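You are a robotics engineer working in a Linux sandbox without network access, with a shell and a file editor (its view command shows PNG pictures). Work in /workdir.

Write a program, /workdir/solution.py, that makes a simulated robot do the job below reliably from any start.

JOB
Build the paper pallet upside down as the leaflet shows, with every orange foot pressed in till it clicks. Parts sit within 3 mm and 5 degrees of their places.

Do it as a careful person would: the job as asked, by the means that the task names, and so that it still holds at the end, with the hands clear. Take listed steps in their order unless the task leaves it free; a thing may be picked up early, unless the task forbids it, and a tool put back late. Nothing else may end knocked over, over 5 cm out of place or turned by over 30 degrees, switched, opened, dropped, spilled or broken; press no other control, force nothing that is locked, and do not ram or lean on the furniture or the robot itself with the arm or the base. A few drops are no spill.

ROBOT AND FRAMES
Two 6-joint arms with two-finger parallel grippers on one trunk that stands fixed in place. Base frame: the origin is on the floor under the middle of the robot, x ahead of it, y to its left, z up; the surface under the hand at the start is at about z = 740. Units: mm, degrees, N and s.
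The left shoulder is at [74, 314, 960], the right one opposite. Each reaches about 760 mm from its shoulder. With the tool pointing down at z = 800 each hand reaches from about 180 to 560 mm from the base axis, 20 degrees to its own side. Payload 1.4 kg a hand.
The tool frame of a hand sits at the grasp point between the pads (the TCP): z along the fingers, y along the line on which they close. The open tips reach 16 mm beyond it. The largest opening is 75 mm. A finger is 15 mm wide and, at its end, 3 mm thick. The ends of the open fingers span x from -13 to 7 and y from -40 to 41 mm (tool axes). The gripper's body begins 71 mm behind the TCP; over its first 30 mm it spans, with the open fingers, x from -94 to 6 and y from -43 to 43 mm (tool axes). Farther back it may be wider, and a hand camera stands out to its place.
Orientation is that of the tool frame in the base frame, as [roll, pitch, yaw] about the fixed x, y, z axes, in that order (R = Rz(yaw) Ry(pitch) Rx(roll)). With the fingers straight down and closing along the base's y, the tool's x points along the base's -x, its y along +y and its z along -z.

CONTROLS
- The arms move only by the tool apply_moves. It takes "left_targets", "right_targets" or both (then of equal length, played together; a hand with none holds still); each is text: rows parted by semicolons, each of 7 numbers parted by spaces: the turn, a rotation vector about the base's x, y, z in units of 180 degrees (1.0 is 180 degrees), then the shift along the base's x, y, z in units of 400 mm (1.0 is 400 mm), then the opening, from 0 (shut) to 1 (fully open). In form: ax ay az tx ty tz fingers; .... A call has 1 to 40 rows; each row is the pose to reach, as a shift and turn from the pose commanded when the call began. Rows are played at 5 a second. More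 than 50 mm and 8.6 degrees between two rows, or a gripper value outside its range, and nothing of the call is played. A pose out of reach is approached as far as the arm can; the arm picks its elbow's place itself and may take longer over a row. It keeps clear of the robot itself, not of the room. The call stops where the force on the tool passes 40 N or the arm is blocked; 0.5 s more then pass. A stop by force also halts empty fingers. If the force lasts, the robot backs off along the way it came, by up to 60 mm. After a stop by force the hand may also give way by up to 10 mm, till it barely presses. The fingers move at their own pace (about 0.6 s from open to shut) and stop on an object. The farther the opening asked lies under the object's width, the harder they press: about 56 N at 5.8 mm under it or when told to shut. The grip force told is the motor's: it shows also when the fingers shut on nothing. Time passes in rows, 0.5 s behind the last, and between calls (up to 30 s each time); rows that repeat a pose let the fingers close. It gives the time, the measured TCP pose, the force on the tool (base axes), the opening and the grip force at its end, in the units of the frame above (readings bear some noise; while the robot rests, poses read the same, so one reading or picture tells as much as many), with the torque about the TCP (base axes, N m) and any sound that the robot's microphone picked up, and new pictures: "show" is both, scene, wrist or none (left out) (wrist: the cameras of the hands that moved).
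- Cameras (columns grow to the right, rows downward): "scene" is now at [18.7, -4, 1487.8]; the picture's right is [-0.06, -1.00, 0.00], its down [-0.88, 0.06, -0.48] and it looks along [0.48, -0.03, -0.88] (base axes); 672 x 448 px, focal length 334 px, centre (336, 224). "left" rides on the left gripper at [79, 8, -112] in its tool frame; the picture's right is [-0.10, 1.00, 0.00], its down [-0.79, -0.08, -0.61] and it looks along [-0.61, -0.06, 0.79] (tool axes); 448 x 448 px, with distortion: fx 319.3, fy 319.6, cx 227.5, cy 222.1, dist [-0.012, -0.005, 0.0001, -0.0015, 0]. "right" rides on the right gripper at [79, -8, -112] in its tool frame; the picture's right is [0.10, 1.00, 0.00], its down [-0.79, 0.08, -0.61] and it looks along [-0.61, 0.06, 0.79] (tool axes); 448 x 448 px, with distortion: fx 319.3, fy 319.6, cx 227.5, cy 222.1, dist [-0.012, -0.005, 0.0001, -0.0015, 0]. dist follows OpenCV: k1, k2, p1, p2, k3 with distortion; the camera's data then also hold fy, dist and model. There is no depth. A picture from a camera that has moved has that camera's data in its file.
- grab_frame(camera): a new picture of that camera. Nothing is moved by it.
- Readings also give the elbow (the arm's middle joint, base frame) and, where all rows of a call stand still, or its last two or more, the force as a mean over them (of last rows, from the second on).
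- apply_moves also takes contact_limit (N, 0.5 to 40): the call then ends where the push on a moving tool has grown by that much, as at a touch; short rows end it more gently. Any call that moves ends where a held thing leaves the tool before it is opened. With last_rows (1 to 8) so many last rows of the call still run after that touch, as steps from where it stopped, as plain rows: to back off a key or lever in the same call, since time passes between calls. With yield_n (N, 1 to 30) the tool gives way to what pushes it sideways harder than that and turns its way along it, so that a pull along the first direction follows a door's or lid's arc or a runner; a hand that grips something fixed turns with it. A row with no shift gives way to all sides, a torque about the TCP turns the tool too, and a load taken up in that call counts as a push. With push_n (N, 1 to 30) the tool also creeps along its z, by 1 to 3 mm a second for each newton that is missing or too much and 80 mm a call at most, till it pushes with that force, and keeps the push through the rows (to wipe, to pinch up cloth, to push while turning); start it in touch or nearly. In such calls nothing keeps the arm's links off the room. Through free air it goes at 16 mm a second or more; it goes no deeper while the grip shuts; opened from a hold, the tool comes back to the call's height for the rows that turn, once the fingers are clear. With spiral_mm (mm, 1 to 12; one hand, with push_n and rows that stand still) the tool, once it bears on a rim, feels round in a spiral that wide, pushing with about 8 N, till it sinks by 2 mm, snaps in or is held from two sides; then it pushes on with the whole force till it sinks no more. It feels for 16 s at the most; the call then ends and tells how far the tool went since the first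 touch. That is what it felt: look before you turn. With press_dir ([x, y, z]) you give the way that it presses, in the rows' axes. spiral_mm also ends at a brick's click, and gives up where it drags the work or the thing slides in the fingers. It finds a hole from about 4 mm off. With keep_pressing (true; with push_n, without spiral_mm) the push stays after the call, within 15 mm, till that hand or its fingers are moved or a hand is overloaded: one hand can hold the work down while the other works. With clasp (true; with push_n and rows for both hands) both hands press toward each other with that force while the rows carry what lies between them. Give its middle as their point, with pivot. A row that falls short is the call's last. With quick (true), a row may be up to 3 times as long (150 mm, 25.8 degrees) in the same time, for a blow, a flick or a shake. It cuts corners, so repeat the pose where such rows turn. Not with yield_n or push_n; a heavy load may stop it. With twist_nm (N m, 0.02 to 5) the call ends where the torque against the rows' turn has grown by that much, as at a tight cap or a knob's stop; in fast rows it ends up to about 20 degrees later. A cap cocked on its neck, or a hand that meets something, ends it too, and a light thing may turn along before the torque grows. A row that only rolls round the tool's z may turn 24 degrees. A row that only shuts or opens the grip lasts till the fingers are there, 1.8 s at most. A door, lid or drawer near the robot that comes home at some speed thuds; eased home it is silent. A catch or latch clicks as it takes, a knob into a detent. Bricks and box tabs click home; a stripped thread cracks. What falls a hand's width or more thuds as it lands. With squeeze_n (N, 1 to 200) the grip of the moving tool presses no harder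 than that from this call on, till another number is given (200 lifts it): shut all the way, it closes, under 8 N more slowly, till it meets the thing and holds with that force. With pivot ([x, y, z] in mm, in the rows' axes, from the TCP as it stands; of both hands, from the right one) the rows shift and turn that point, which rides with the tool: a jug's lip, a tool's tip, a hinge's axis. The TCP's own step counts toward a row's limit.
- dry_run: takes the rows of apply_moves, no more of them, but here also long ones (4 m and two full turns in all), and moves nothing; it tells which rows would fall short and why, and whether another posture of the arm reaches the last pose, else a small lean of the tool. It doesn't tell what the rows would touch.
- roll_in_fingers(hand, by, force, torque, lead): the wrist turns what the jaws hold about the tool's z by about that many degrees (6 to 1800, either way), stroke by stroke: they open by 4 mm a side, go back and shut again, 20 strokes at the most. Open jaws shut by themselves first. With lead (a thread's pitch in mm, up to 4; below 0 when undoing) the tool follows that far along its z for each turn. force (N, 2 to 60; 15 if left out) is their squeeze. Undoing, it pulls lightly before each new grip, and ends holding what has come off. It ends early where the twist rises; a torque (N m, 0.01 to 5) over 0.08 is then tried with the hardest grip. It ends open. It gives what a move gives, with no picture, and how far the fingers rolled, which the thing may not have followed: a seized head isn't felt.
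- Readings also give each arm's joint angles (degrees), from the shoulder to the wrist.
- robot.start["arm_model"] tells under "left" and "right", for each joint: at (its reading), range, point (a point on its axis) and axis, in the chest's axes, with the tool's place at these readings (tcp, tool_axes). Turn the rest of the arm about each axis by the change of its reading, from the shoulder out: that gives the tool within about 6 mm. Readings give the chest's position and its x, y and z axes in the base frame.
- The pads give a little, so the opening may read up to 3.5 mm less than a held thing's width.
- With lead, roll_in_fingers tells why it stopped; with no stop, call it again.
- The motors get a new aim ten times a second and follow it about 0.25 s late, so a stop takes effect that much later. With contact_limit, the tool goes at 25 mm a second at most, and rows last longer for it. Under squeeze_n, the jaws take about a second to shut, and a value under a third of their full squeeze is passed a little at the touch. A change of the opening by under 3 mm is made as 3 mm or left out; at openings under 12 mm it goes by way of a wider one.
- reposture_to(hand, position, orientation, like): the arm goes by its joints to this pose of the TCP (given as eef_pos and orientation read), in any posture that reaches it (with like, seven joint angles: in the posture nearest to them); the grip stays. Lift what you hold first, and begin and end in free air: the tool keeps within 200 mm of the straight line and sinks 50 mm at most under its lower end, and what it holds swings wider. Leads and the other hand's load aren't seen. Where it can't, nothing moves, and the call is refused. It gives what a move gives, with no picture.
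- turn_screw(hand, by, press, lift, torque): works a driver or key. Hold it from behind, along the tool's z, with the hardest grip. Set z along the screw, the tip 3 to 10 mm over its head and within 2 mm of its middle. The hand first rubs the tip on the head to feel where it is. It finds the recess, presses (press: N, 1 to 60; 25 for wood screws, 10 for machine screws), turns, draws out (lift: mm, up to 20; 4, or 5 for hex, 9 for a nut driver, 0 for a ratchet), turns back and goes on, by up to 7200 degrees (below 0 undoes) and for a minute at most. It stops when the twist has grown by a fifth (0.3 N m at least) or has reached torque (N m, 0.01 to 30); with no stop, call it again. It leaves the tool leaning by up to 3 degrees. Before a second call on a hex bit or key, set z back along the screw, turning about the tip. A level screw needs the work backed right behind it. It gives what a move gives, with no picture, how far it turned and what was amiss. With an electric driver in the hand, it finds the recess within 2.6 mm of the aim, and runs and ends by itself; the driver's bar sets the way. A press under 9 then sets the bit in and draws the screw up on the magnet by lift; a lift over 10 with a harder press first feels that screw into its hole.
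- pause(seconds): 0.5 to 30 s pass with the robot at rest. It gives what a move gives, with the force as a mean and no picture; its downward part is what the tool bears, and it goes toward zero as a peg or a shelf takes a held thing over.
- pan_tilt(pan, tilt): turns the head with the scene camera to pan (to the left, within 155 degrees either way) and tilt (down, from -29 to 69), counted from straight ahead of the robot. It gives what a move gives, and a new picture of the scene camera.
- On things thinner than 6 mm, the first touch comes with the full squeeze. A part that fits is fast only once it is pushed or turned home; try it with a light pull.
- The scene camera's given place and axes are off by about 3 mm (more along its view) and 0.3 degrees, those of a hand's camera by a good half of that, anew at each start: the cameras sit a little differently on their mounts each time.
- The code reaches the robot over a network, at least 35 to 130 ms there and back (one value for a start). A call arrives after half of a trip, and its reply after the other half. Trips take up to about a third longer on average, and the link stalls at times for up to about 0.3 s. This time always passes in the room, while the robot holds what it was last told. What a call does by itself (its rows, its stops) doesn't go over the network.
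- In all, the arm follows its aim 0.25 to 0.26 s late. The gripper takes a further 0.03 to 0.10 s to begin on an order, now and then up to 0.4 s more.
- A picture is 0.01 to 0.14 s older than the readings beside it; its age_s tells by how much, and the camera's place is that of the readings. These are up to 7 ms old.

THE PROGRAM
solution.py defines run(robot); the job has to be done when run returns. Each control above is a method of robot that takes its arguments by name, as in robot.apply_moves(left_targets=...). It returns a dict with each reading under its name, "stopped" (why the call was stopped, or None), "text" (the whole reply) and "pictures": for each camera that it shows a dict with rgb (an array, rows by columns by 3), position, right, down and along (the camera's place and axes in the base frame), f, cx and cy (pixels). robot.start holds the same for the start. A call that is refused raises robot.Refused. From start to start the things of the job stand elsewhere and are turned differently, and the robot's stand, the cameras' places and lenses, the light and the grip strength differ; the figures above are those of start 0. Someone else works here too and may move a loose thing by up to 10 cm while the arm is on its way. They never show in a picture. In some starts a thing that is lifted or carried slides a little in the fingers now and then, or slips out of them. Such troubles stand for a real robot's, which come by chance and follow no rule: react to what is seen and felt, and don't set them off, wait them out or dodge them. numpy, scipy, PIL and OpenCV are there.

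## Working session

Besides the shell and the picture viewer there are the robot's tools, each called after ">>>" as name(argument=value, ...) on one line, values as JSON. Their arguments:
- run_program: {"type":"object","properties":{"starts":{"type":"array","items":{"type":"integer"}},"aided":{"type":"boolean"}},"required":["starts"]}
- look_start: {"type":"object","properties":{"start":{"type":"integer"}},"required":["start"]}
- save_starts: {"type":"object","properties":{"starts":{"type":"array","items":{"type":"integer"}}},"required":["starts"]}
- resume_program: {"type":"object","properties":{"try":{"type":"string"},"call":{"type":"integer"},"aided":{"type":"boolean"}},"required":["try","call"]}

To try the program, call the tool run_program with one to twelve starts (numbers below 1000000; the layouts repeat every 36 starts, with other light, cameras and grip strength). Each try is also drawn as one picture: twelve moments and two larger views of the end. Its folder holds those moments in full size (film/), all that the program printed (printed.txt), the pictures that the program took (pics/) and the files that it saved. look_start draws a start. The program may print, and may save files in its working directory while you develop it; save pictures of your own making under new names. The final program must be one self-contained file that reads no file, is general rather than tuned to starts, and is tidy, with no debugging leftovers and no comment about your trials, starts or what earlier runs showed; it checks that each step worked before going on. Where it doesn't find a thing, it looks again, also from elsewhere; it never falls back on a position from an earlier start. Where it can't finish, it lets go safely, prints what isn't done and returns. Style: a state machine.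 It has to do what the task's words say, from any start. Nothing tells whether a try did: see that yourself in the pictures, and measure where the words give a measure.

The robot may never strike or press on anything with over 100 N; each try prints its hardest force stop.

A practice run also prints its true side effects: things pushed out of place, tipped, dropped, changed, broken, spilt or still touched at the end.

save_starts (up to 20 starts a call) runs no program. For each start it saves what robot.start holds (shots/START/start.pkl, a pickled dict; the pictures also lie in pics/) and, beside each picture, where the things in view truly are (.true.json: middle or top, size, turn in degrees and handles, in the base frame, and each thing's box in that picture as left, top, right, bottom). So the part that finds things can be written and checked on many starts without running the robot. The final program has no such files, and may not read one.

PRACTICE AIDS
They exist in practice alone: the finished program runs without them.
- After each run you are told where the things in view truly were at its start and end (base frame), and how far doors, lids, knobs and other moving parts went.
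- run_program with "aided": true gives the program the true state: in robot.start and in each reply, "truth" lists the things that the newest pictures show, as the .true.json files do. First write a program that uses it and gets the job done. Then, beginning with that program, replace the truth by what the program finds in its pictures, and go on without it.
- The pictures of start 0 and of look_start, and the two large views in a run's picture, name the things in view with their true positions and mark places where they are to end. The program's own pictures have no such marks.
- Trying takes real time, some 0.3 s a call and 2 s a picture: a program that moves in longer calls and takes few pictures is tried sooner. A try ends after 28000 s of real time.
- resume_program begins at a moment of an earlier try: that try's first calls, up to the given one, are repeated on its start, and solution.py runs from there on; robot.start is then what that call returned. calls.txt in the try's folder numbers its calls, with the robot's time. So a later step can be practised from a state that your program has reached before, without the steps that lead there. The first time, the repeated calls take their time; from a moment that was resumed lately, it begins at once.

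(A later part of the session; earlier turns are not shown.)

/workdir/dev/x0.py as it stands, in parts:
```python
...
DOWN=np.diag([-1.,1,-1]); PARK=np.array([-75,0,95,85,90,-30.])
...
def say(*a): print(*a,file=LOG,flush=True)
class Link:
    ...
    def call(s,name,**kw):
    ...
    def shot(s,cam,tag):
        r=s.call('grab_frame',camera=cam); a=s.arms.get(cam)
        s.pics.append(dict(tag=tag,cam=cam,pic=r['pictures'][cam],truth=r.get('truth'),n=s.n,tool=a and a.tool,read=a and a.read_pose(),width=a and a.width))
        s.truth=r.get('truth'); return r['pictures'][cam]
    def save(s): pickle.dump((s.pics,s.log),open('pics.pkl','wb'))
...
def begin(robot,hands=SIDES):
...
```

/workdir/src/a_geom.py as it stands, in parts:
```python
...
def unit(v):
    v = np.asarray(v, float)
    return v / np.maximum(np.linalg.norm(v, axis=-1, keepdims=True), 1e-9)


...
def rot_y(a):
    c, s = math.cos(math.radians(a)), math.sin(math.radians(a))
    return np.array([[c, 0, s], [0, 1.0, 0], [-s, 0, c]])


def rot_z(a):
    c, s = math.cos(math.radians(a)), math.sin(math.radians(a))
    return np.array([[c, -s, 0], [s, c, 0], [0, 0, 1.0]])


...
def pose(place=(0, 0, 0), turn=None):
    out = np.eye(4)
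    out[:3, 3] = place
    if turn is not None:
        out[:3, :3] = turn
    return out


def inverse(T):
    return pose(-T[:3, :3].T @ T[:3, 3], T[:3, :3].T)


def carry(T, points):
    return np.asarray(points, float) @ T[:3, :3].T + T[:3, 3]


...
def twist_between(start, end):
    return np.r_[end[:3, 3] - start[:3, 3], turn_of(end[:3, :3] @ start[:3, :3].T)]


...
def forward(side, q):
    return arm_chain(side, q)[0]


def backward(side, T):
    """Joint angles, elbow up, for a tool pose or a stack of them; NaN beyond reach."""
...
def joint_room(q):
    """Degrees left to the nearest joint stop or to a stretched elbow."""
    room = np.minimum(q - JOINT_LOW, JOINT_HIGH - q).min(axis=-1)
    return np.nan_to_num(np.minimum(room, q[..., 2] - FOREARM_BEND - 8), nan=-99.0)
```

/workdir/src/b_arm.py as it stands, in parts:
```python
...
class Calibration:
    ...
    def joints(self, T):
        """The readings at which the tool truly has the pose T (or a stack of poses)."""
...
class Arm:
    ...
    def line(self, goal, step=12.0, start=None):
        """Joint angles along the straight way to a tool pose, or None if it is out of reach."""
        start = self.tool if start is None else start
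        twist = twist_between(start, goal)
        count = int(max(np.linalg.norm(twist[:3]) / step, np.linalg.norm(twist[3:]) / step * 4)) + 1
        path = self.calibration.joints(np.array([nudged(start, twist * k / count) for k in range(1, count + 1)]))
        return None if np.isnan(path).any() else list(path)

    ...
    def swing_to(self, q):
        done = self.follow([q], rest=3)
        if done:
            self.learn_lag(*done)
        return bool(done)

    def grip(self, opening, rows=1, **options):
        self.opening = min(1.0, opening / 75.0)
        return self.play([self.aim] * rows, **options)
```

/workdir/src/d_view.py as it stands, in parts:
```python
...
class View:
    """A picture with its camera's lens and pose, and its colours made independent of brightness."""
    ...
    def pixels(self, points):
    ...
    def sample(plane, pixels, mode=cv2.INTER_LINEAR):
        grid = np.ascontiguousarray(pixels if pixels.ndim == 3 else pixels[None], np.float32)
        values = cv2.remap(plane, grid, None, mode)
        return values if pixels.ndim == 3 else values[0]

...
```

```bash
cd /workdir && cat dev/x0.py dev/e3.py dev/sheet.py dev/mont.py
```

```text
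import pickle,time
np.set_printoptions(precision=2,suppress=True,linewidth=160)
DOWN=np.diag([-1.,1,-1]); PARK=np.array([-75,0,95,85,90,-30.])
GRIP=np.array([(0,448),(0,322),(85,240),(132,178),(152,178),(160,205),(157,360),(222,358),(230,320),(314,315),(300,195),(304,162),(320,162),(360,205),(448,265),(448,448)])
LOG=open('log.txt','w')
def say(*a): print(*a,file=LOG,flush=True)
class Link:
    def __init__(s,robot):
        s.robot=robot; s.reply=robot.start; s.arms={}; s.n=0; s.pics=[]; s.log=[]
        for h in SIDES: s.arms[h]=Arm(s,h)
        s.base=set(robot.start)
    def call(s,name,**kw):
        r=getattr(s.robot,name)(**kw); s.n+=1
        s.log.append((name,kw,{k:v for k,v in r.items() if k!='pictures'}))
        ex={k:v for k,v in r.items() if k not in s.base and 'allow' not in k}
        ex={k:v for k,v in ex.items() if 'mean force' not in k and k!='taken'}
        if r['stopped'] or ex: say('   call',s.n,name,{k:v for k,v in kw.items() if 'targets' not in k},r['stopped'],ex)
        if 'left_eef_pos' in r:
            s.reply=r
            for a in s.arms.values(): a.refresh()
        return r
    def shot(s,cam,tag):
        r=s.call('grab_frame',camera=cam); a=s.arms.get(cam)
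        s.pics.append(dict(tag=tag,cam=cam,pic=r['pictures'][cam],truth=r.get('truth'),n=s.n,tool=a and a.tool,read=a and a.read_pose(),width=a and a.width))
        s.truth=r.get('truth'); return r['pictures'][cam]
    def save(s): pickle.dump((s.pics,s.log),open('pics.pkl','wb'))
def wrist(link,a,tag):
    v=View(link.shot(a.side,tag)); mount=inverse(a.read_pose())@v.camera; v.camera=a.tool@mount
    g=GRIP.copy()
    if a.side=='right': g[:,0]=455-g[:,0]; g[g[:,0]<10,0]=0
    cv2.fillPoly(v.free,[g.astype(np.int32)],0)
    return v,mount
def look(link,a,parts,free,tag,screens=()):
    v,mount=wrist(link,a,tag); cam=Freedom(None,a.tool[:3,3],np.linalg.cholesky(a.calibration.doubt(a.q,a.way)).T); T0=a.tool
    f=Fit(v,parts,[cam]+free,screens).search().refine()
    say('look',tag,f.shown,f.matched,twist_between(T0,v.camera@inverse(mount)))
    if f.share(parts[0])>.5: a.calibration.learn(a.q,a.way,v.camera@inverse(mount),f.covariance(cam))
    return f
def from_truth(T):
    out=[]
    for t in T:
        k=t['name'][7:]
        if k=='deck': out.append(Part(k,pose(t['centre'],rot_z(t['yaw']))))
        if k=='runner': out.append(Part(k,pose(t['centre'],rot_z(t['yaw']+90))))
        if k in('core','foot'): out.append(Part(k,pose(t['centre'],rot_z(t['yaw'])@rot_x(-t['tilt']))))
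    return out
def begin(robot,hands=SIDES):
    link=Link(robot)
    for a in link.arms.values(): a.aim_known=True; a.swing_to(PARK)
    link.call('pan_tilt',pan=0,tilt=58); link.shot('scene','start'); W=from_truth(link.truth); deck=[p for p in W if p.kind=='deck'][0]
    for h in hands:
        a=link.arms[h]; s=SIDES[h]
        for d,yaw,pit in(((-100,s*80,220),-20*s,0),((-50,s*150,190),-70*s,10),((-40,s*60,150),10*s,0)):
            a.swing_to(a.calibration.joints(pose(deck.place+d,rot_z(yaw)@rot_y(pit)@DOWN))); look(link,a,[deck],[],'cal')
        if len(hands)>1: a.swing_to(PARK)
    return link,W,deck
def near(W,kind,xy): return min([p for p in W if p.kind==kind],key=lambda p:np.linalg.norm(p.place[:2]-xy))
def tell(link,tag,kind,xy,cam='left'):
    link.shot(cam,tag); T=[t for t in link.truth if t['name']=='pallet '+kind]
    t=min(T,key=lambda t:np.linalg.norm(np.array(t['centre'][:2])-xy[:2])) if T else None
    a=link.arms[cam]; say(tag,t and (t['centre'],t['yaw'],t['tilt']),'tool',a.tool[:3,3],'w',a.width,'F',a.force,link.reply[cam+'_grasp_force'],'t',link.reply['time'])
def run(robot):
    link,W,deck=begin(robot,['left']); a=link.arms['left']
    try:
        for o in (60,44,34,20,0,75):
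            a.grip(o,4); link.shot('left','open%d'%o); say('open',o,a.width)
        foot=near(W,'foot',(411,313)); say(foot.axis)
        a.swing_to(a.calibration.joints(pose(foot.place+[0,0,130],DOWN)))
        fits=[]
        v,m=wrist(link,a,'foot')
        for sg in (1,-1):
            foot.at=pose(foot.place,rot_z(-89)@rot_x(84*sg)); v.camera=a.tool@m; p=foot.moved(foot.at)
            f=Fit(v,[p],[Freedom.level([p],6,5)]).search().refine(); say(sg,f.shown,f.matched,p.place,p.axis); fits.append((f.share(p),sg,p))
        foot=max(fits)[2]
        look(link,a,[foot],[Freedom.level([foot],6,5)],'foot')
        R=rot_z(heading(foot.axis)+(180 if foot.axis[0]<0 else 0))@DOWN; G=pose(foot.place+foot.axis*35,R)
        for sq in (1,2,4):
            a.glide(shifted(G,[0,0,50])); look(link,a,[foot],[Freedom.level([foot],6,5)],'foot2')
            G=pose(foot.place+foot.axis*35+[0,0,0],R)
            a.glide(shifted(G,[0,0,2])); say('miss',twist_between(a.tool,G)); a.settle(shifted(G,[0,0,2])); say('miss',twist_between(a.tool,G))
            a.grip(0,8,squeeze_n=sq); tell(link,'gripped','foot',foot.place)
            a.glide(shifted(G,[0,0,40])); tell(link,'lift40','foot',foot.place)
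            a.glide(shifted(G,[0,0,100])); tell(link,'lift100','foot',foot.place)
            link.call('pause',seconds=2); tell(link,'wait','foot',foot.place)
            a.glide(pose(G[:3,3]+[0,0,100],rot_y(-30)@R)); tell(link,'pitch','foot',foot.place)
            link.call('pause',seconds=2); tell(link,'wait','foot',foot.place)
            a.grip(0,8,squeeze_n=30); tell(link,'firm','foot',foot.place)
            a.glide(shifted(G,[0,0,100])); tell(link,'back','foot',foot.place)
            a.grip(0,8,squeeze_n=1); tell(link,'loose','foot',foot.place)
            link.call('pause',seconds=2); tell(link,'wait','foot',foot.place)
            break
    finally: link.save()
import sys,pickle,cv2,numpy as np
P,_=pickle.load(open(sys.argv[1]+'/pics.pkl','rb'))
a,b=int(sys.argv[2]),int(sys.argv[3]); sc=float(sys.argv[4]) if len(sys.argv)>4 else .75
ims=[]
for i,p in list(enumerate(P))[a:b]:
    im=p['pic']['rgb'][:,:,::-1]
    if p['cam']=='scene': im=cv2.resize(im[20:320,170:470],(448,448))
    im=cv2.resize(im,None,fx=sc,fy=sc,interpolation=cv2.INTER_AREA).copy(); cv2.putText(im,f"{i} {p['tag']}",(4,im.shape[0]-8),0,.55,(0,255,255),1); ims.append(im)
n=int(1700/ims[0].shape[1])
while len(ims)%n: ims.append(ims[0]*0)
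cv2.imwrite('/workdir/dev/a.png',np.vstack([np.hstack(ims[i:i+n]) for i in range(0,len(ims),n)]))
import cv2,numpy as np,pickle,json
for k in range(3):
    ims=[]
    for s in range(12*k,12*k+12):
        st=pickle.load(open(f'shots/{s}/start.pkl','rb'))
        im=st['pictures']['scene']['rgb'][0:330,30:650,::-1].copy()
        cv2.putText(im,str(s),(5,25),0,0.8,(0,255,255),2)
        ims.append(im)
    cv2.imwrite(f'dev/m{k}.png',np.vstack([np.hstack(ims[i:i+3]) for i in range(0,12,3)]))
for s in range(36):
    th={}
    for c in ['scene','left','right']:
        for t in json.load(open(f'shots/{s}/pics/000_{c}.true.json'))['things']:
            th[(t['name'],tuple(t['centre']))]=t
    print('==',s)
    for n in ['pallet deck','pallet runner','pallet core','pallet foot']:
        print('  ',n[7:],' '.join('(%d,%d,%d'%tuple(t['centre'])+(' y%d t%d)'%(t['yaw'],t['tilt']) if n!='pallet core' or t['tilt'] else ')') for k,t in th.items() if k[0]==n))
    o=[t for k,t in th.items() if not k[0].startswith('pallet')]
    if o: print(o)
```

View /workdir/start0/pics/000_scene.png

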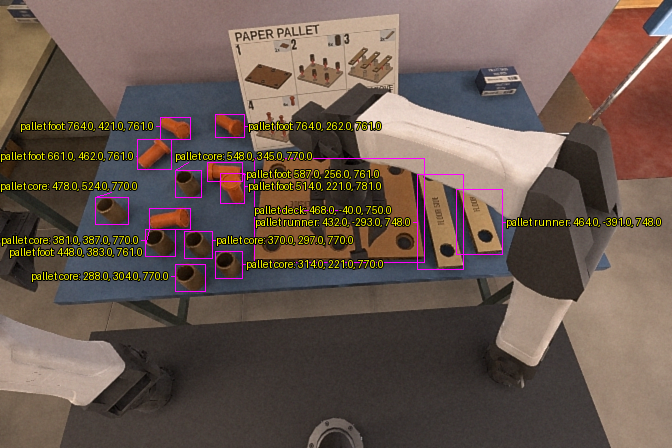

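```bash
cd /workdir && ls runs/007_start6 runs/007_start6/* | head -60; python dev/sheet.py runs/007_start6 0 14 0.75; cat runs/007_start6/log.txt | cut -c1-220
```

```text
runs/007_start6/calls.txt
runs/007_start6/film.png
runs/007_start6/log.txt
runs/007_start6/pics.pkl
runs/007_start6/printed.txt
runs/007_start6/solution.py

runs/007_start6:
calls.txt
film
film.png
log.txt
pics
pics.pkl
printed.txt
solution.py

runs/007_start6/film:
00_0s.png
01_5s.png
02_6s.png
03_6s.png
04_14s.png
05_19s.png
06_32s.png
07_40s.png
08_46s.png
09_51s.png
10_56s.png
11_61s.png

runs/007_start6/pics:
000_left.json
000_left.png
000_right.json
000_right.png
000_scene.json
000_scene.png
004_scene.json
004_scene.png
005_scene.json
005_scene.png
007_left.json
007_left.png
010_left.json
010_left.png
012_left.json
012_left.png
014_left.json
014_left.png
017_left.json
017_left.png
019_left.json
019_left.png
021_left.json
021_left.png
024_left.json
024_left.png
026_left.json
026_left.png
look cal [168] [165.] [-0.95 -4.7  -2.24  0.15 -2.44  0.26]
look cal [104] [103.] [ 1.46 -2.2   0.01 -0.27 -0.21  0.12]
look cal [76] [76.] [ 1.52  2.47 -0.59  0.03 -0.04  0.08]
open 60 59.9
open 44 44.0
open 34 34.0
open 20 20.0
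open 0 0.0
open 75 74.8
[0.99 0.02 0.1 ]
1 [77] [75.] [411.83 314.24 761.  ] [-0.95  0.3   0.1 ]
-1 [93] [32.] [408.46 317.16 761.  ] [ 0.98 -0.14  0.1 ]
look foot [77] [75.] [ 0.39  0.1   0.63 -0.08 -0.33 -0.01]
look foot2 [72] [70.] [ 0.53  0.01 -0.04 -0.12 -0.36 -0.01]
miss [ 0.15  0.87 -2.62  0.23 -0.    0.19]
miss [ 0.55  0.23 -1.52 -0.05 -0.09 -0.07]
gripped ([412.0, 313.0, 761.0], -85.0, 84) tool [381.66 324.86 767.7 ] w 47.5 F [ 1.5  0.5 -0.1] 3.8 t 39.7
lift40 ([412.0, 313.0, 797.0], -85.0, 84) tool [381.48 324.56 803.86] w 47.5 F [ 0.1  0.7 -2.8] 3.9 t 41.3
lift100 ([410.0, 313.0, 860.0], -86.0, 84) tool [378.21 324.75 866.86] w 47.5 F [-0.2  0.1 -2.5] 3.7 t 43.3
wait ([410.0, 313.0, 861.0], -85.0, 84) tool [378.21 324.73 867.24] w 47.5 F [-0.7  0.5 -2. ] 4.0 t 46.0
pitch ([411.0, 314.0, 874.0], -148.0, 112) tool [380.43 324.96 864.64] w 47.5 F [ 3.7 -0.6 -0.5] 4.2 t 48.8
wait ([411.0, 314.0, 874.0], -148.0, 112) tool [381.28 325.27 864.85] w 47.5 F [ 2.  -0.2 -0.4] 4.0 t 51.4
firm ([412.0, 314.0, 874.0], -149.0, 112) tool [381.62 325.19 864.68] w 46.7 F [ 3.5 -1.4  0.3] 25.3 t 53.6
back ([415.0, 316.0, 859.0], -85.0, 84) tool [383.64 326.96 865.47] w 46.7 F [-4.9 -0.3 -1.2] 25.5 t 56.4
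loose ([415.0, 316.0, 859.0], -84.0, 84) tool [382.97 326.71 865.87] w 47.2 F [-3.6  0.5 -0.8] 6.2 t 58.7
wait ([415.0, 316.0, 859.0], -85.0, 84) tool [383.17 326.6  865.97] w 47.2 F [-2.8  0.6  0.5] 6.2 t 61.3
```

View /workdir/dev/a.png

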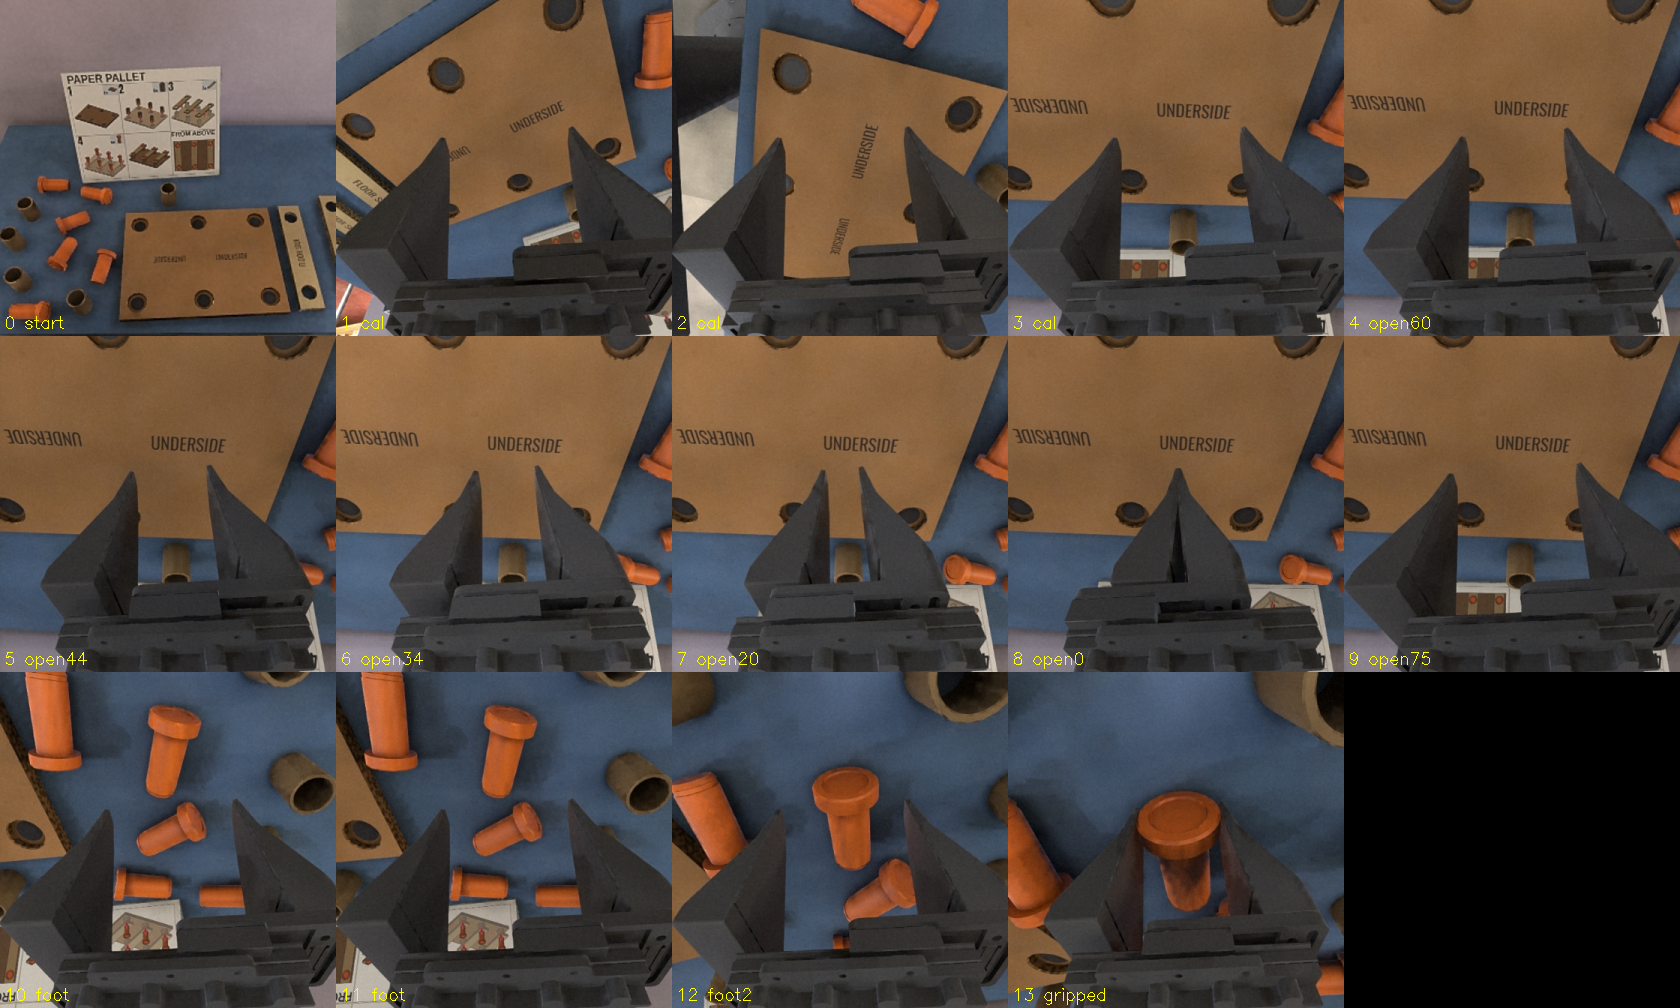

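View /workdir/runs/007_start6/film.png

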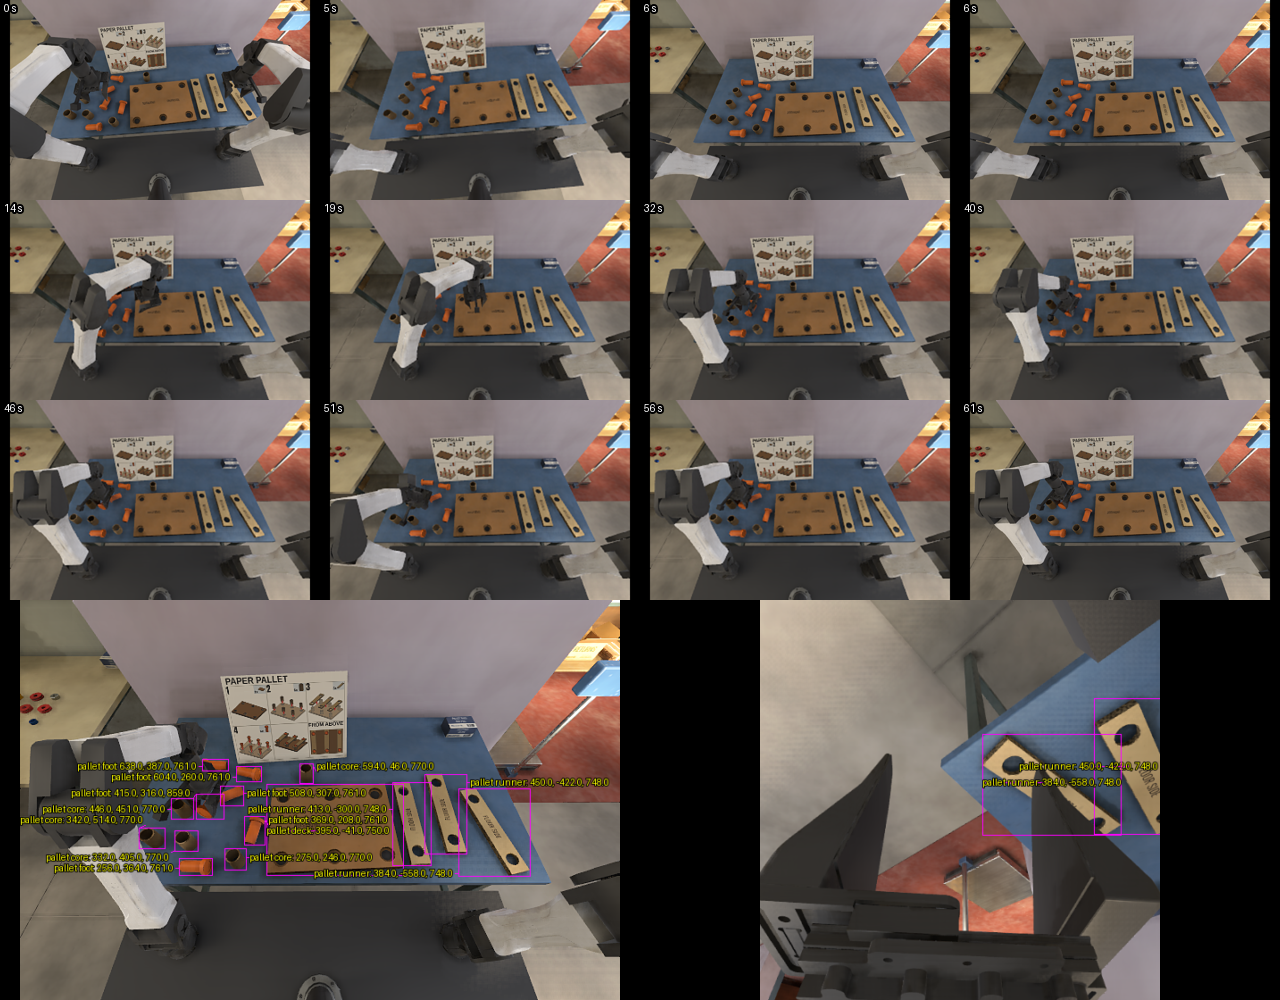

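```bash
cd /workdir && cat > dev/e4.py <<'EOF'
def rows_to(a,q):
    s=twist_between(forward(a.side,a.aim),forward(a.side,q))
    return " ".join("%.5f"%v for v in (*s[3:]/180,*s[:3]/400,a.opening))
def run(robot):
    link,W,deck=begin(robot,['left']); a=link.arms['left']
    try:
        link.call('pan_tilt',pan=20,tilt=50)
        eye=np.array(link.shot('scene','x')['position'])
        for name,P,zdir,col,sg in (('x-',(330,60,1200),(0.3,-1,0),0,-1),('y+',(330,60,1200),(0.3,-1,0),1,1),('y-',(330,60,1200),(0.3,-1,0),1,-1),('x+',(330,60,1200),(0.3,-1,0),0,1),
                              ('x+',(330,150,1050),(0,0,-1),0,1),('y+',(430,100,1150),(0.7,-.7,0),1,1),('y-',(430,100,1150),(0.7,-.7,0),1,-1),('x-',(430,100,1150),(0.7,-.7,0),0,-1)):
            P=np.array(P,float); z=unit(zdir); d=unit(eye-(P-z*60)); z=unit(z-d*(z@d)); d=d*sg
            R=np.c_[d,np.cross(z,d),z] if col==0 else np.c_[np.cross(d,z),d,z]
            q=a.calibration.joints(pose(P,R)); say(name,q,joint_room(q))
            if joint_room(q)<0: continue
            a.swing_to(q)
            for o in (75,30):
                a.grip(o,4); link.shot('scene',name); link.pics[-1].update(tool=a.tool,width=a.width)
            a.grip(75,4)
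        a.swing_to(a.calibration.joints(pose((350,300,900),DOWN)))
        # probe the robot's own keep-out zone
        for yaw,pit,y,z in ((0,0,300,780),(0,0,300,900),(90,0,300,780),(-90,0,300,780),(-60,0,0,780),(0,0,0,780),(0,20,300,780),(0,-20,300,780),(60,0,600,780),(0,0,600,780),(-90,0,100,780),(-120,0,100,780)):
            lo,hi=40,360; why=None
            for _ in range(6):
                x=(lo+hi)/2; q=backward('left',pose((x,y,z),rot_z(yaw)@rot_y(pit)@DOWN))
                if joint_room(q)<0: lo=x; why='lim'; continue
                r=robot.dry_run(left_targets=rows_to(a,q)); bad=[k for k in r if 'short' in k]
                if bad: lo=x; why=r[bad[0]]
                else: hi=x
            say('probe',yaw,pit,y,z,'->',hi,str(why)[:200])
        say(r['text'])
        T=forward('left',a.q+[5,0,0,0,0,0]); 
        r=link.call('reposture_to',hand='left',position=list(T[:3,3]),orientation=list(Rotation.from_matrix(T[:3,:3]).as_euler('xyz',degrees=True)))
        say(r['text']); say('miss',a.q-backward('left',T))
    finally: link.save()
EOF
cat src/a_geom.py src/b_arm.py src/c_parts.py src/d_view.py dev/x0.py dev/e4.py > solution.py
```

```text
(no output)
```

>>> run_program(starts=[6], aided=true)

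```text
start 6: the program ran to its end; ended at 62 s after 110 calls; force stops 0; side effects: none; picture: runs/008_start6/film.png
truly, at the start (base frame, mm): pallet deck middle [395.0, -41.0, 750.0], turned -88.0 degrees; pallet core middle [275.0, 246.0, 770.0], turned -22.0 degrees; pallet core middle [332.0, 405.0, 770.0], turned -172.0 degrees; pallet core middle [342.0, 514.0, 770.0], turned 121.0 degrees; pallet core middle [594.0, 46.0, 770.0], turned 95.0 degrees; pallet core middle [446.0, 451.0, 770.0], turned -96.0 degrees; pallet core middle [542.0, 434.0, 770.0], turned 37.0 degrees; pallet runner middle [413.0, -300.0, 748.0], turned -89.0 degrees; pallet runner middle [450.0, -422.0, 748.0], turned -90.0 degrees; pallet runner middle [384.0, -558.0, 748.0], turned 102.0 degrees; pallet foot middle [369.0, 208.0, 761.0], turned -103.0 degrees; pallet foot middle [508.0, 307.0, 761.0], turned -144.0 degrees; pallet foot middle [411.0, 313.0, 761.0], turned -89.0 degrees; pallet foot middle [256.0, 364.0, 761.0], turned 21.0 degrees; pallet foot middle [604.0, 260.0, 761.0], turned 134.0 degrees; pallet foot middle [638.0, 387.0, 761.0], turned -58.0 degrees
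truly, at the end (base frame, mm): pallet deck middle [395.0, -41.0, 750.0], turned -88.0 degrees; pallet core middle [275.0, 246.0, 770.0], turned -22.0 degrees; pallet core middle [332.0, 405.0, 770.0], turned -172.0 degrees; pallet core middle [342.0, 514.0, 770.0], turned 121.0 degrees; pallet core middle [594.0, 46.0, 770.0], turned 95.0 degrees; pallet core middle [446.0, 451.0, 770.0], turned -96.0 degrees; pallet core middle [542.0, 434.0, 770.0], turned 37.0 degrees; pallet runner middle [413.0, -300.0, 748.0], turned -89.0 degrees; pallet runner middle [450.0, -422.0, 748.0], turned -90.0 degrees; pallet runner middle [384.0, -558.0, 748.0], turned 102.0 degrees; pallet foot middle [369.0, 208.0, 761.0], turned -103.0 degrees; pallet foot middle [508.0, 307.0, 761.0], turned -144.0 degrees; pallet foot middle [411.0, 313.0, 761.0], turned -89.0 degrees; pallet foot middle [256.0, 364.0, 761.0], turned 21.0 degrees; pallet foot middle [604.0, 260.0, 761.0], turned 134.0 degrees; pallet foot middle [638.0, 387.0, 761.0], turned -58.0 degrees
```

```bash
cd /workdir && cut -c1-330 runs/008_start6/log.txt; cat > dev/lib.py <<'EOF'
import glob,pickle,sys,json
for f in sorted(glob.glob('/workdir/src/*.py')): exec(compile(open(f).read(),f,'exec'))
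np.set_printoptions(precision=2,suppress=True,linewidth=160)
EOF
cat > dev/h1.py <<'EOF'
exec(open('/workdir/dev/lib.py').read())
P,_=pickle.load(open('runs/008_start6/pics.pkl','rb'))
ims=[]
for p in P:
    if p['cam']!='scene' or p['tag'] in('start','x'): continue
    v=View(p['pic']); T=p['tool']; s=1.5
    u,w=np.meshgrid(np.arange(-140,140,1/s),np.arange(-260,40,1/s))
    pts=np.stack([u*0-44*(1),u,w],-1) if p['tag'][0]=='x' else np.stack([u,u*0,w],-1)
    im=View.sample(np.ascontiguousarray(p['pic']['rgb'][:,:,::-1]),v.pixels(carry(T,pts)),cv2.INTER_CUBIC)
    im=(255*(im/255)**.6).astype(np.uint8)
    for k in range(-100,140,50): cv2.line(im,(int((k+140)*s),0),(int((k+140)*s),999),(0,255,0) if k else (0,0,255),1)
    for k in range(-250,40,50): cv2.line(im,(0,int((k+260)*s)),(999,int((k+260)*s)),(0,255,0) if k else (0,0,255),1)
    cv2.putText(im,p['tag']+' %d'%p['width'],(4,20),0,.7,(0,255,255),2); ims.append(im); print(p['tag'],carry(inverse(T),v.eye))
while len(ims)%4: ims.append(ims[0]*0)
cv2.imwrite('dev/a.png',np.vstack([np.hstack(ims[i:i+4]) for i in range(0,len(ims),4)]))
EOF
python dev/h1.py
```

```text
look cal [167] [165.] [-0.49 -4.92 -2.2   0.09 -2.48  0.25]
look cal [104] [104.] [ 0.93 -1.69 -0.01 -0.22 -0.09  0.15]
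look cal [76] [76.] [ 1.12  2.23 -0.31  0.04  0.02  0.1 ]
x- [ 23.82 -28.3  122.63  -2.08  39.86 -46.15] 37.85722550521276
y+ [  23.59  -28.99  137.06  -16.07   39.87 -135.96] -17.9644535206225
y- [ 14.97 -17.27 116.09  -6.56  30.93  43.77] 28.933653436625363
x+ [ 14.84 -16.75 129.81 -21.15  30.94 134.06] -16.0588680052914
x+ [ 11.68  56.62  30.96 139.04  62.63  22.68] -51.041113814273785
y+ [  16.53    1.06  144.32  -72.44   48.37 -123.95] -5.953077031826254
y- [  6.51   0.55 129.41 -60.51  38.66  60.96] 27.491574845168437
x- [ 14.58 -10.41 138.53 -55.53  46.38 -33.26] 32.474328031161335
probe 0 0 300 780 -> 205.0 row 1 (row 1: the arm would meet the robot's body; short by 3.0 mm and 0.0 degrees; no clear posture reaches the last pose from here; it does with the tool turned by [-15.0, 0.0, 0.0] degrees about th
probe 0 0 300 900 -> 210.0 row 1 (row 1: the arm would meet the robot's body; short by 7.0 mm and 0.0 degrees; no clear posture reaches the last pose from here; it does with the tool turned by [-11.0, 11.0, 0.0] degrees about t
probe 90 0 300 780 -> 230.0 row 1 (row 1: the arm would meet the robot's body; short by 4.0 mm and 2.0 degrees; no clear posture reaches the last pose from here; it does with the tool turned by [-11.0, 11.0, 0.0] degrees about t
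probe -90 0 300 780 -> 230.0 row 1 (row 1: the arm would meet the robot's body; short by 4.0 mm and 2.0 degrees; no clear posture reaches the last pose from here; it does with the tool turned by [0.0, 15.0, 0.0] degrees about the
probe -60 0 0 780 -> 225.0 row 1 (row 1: the arm would meet the robot's body; short by 6.0 mm and 1.0 degrees; no clear posture reaches the last pose from here; it does with the tool turned by [-7.0, 13.0, 0.0] degrees about th
probe 0 0 0 780 -> 175.0 row 1 (row 1: the arm would meet the robot's body; short by 3.0 mm and 0.0 degrees; no clear posture reaches the last pose from here; it does with the tool turned by [-11.0, 11.0, 0.0] degrees about t
probe 0 20 300 780 -> 175.0 row 1 (row 1: the arm would meet the robot's body; short by 6.0 mm and 0.0 degrees; no clear posture reaches the last pose from here; it does with the tool turned by [-14.0, 0.0, 5.0] degrees about th
probe 0 -20 300 780 -> 295.0 row 1 (row 1: the arm would meet the robot's body; short by 3.0 mm and 0.0 degrees; no clear posture reaches the last pose from here; it does with the tool turned by [-10.0, 11.0, -4.0] degrees about 
probe 60 0 600 780 -> 45.0 None
probe 0 0 600 780 -> 45.0 None
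probe -90 0 100 780 -> 230.0 row 1 (row 1: the arm would meet the robot's body; short by 6.0 mm and 2.0 degrees; no clear posture reaches the last pose from here; it does with the tool turned by [0.0, 15.0, 0.0] degrees about the
probe -120 0 100 780 -> 265.0 row 1 (row 1: the arm would meet the robot's body; short by 6.0 mm and 3.0 degrees; no clear posture reaches the last pose from here; it does with the tool turned by [7.0, 13.0, 0.0] degrees about the
every row is in reach
time: 61.5
left_eef_pos: [348.3, 276.9, 902.7]
left_orientation: [-178.3, -1.8, 175.4]
left_force: [0.7, -0.1, -0.6]
left_wrist_torque: [0.07, -0.03, -0.04]
left_width: 75.1
left_grasp_force: 0.1
left_joint angles: [3.8, 17.3, 0.0, 102.7, 61.8, 88.3, -0.8]
left_elbow: [157.9, 293.0, 1212.0]
right_eef_pos: [96.9, -527.9, 1029.9]
right_orientation: [-179.5, 1.6, 134.8]
right_force: [0.7, -0.8, 0.2]
right_wrist_torque: [-0.05, 0.04, -0.05]
right_width: 75.1
right_grasp_force: 0.0
right_joint angles: [-75.5, -1.4, 0.0, 94.4, 85.4, 89.6, -30.4]
right_elbow: [62.9, -312.9, 1223.9]
chest position: [-0.1, 0.1, 959.9]
chest axes: [[1.0, 0.0, 0.0], [0.0, 1.0, 0.0], [0.0, 0.0, 1.0]]
head pan, tilt: [20.0, 49.9]
miss [-0.4  -0.1   0.03 -0.14  0.   -0.2 ]
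x- [-417.58    2.54  -53.85]
x- [-417.62    3.54  -54.03]
y- [   3.65 -431.26  -65.89]
y- [   4.72 -430.47  -62.43]
y- [   3.12 -539.37  -60.83]
y- [   3.03 -539.6   -61.25]
x- [-534.73    5.63  -49.85]
x- [-535.32    4.57  -51.02]
```

View /workdir/dev/a.png

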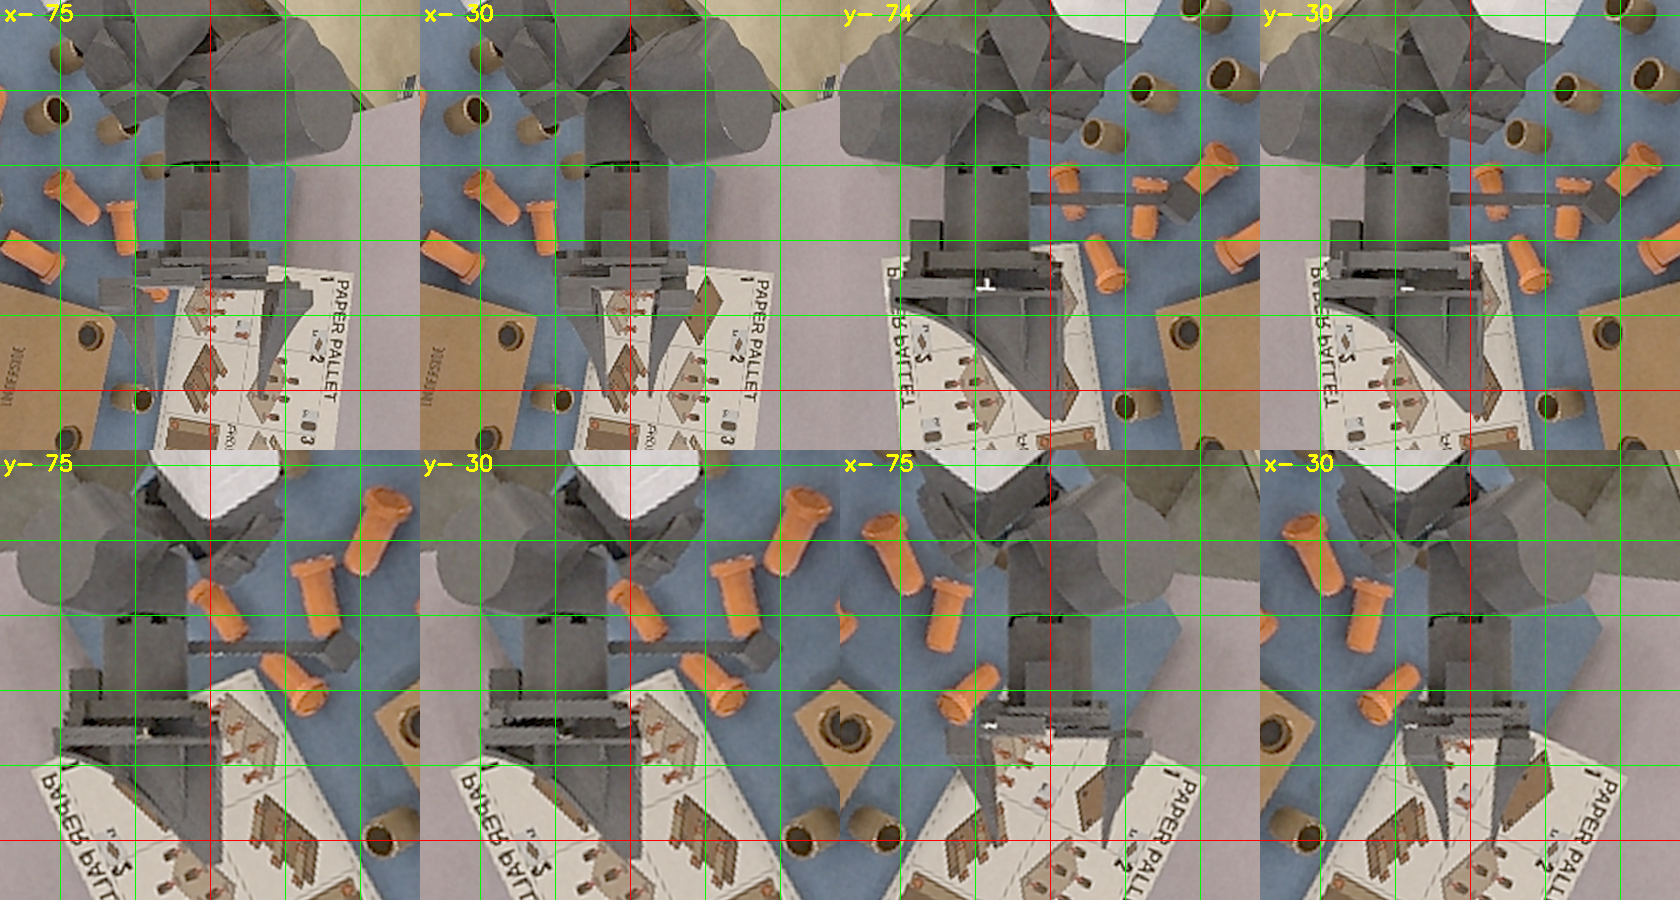

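```bash
cd /workdir && cat > dev/e5.py <<'EOF'
def run(robot):
    link=Link(robot)
    try:
        for a in link.arms.values(): a.aim_known=True; a.swing_to(PARK)
        r=link.call('pan_tilt',pan=0,tilt=58); link.shot('scene','start')
    finally: link.save()
EOF
cat src/a_geom.py src/b_arm.py src/c_parts.py src/d_view.py dev/x0.py dev/e5.py > solution.py
```

```text
(no output)
```

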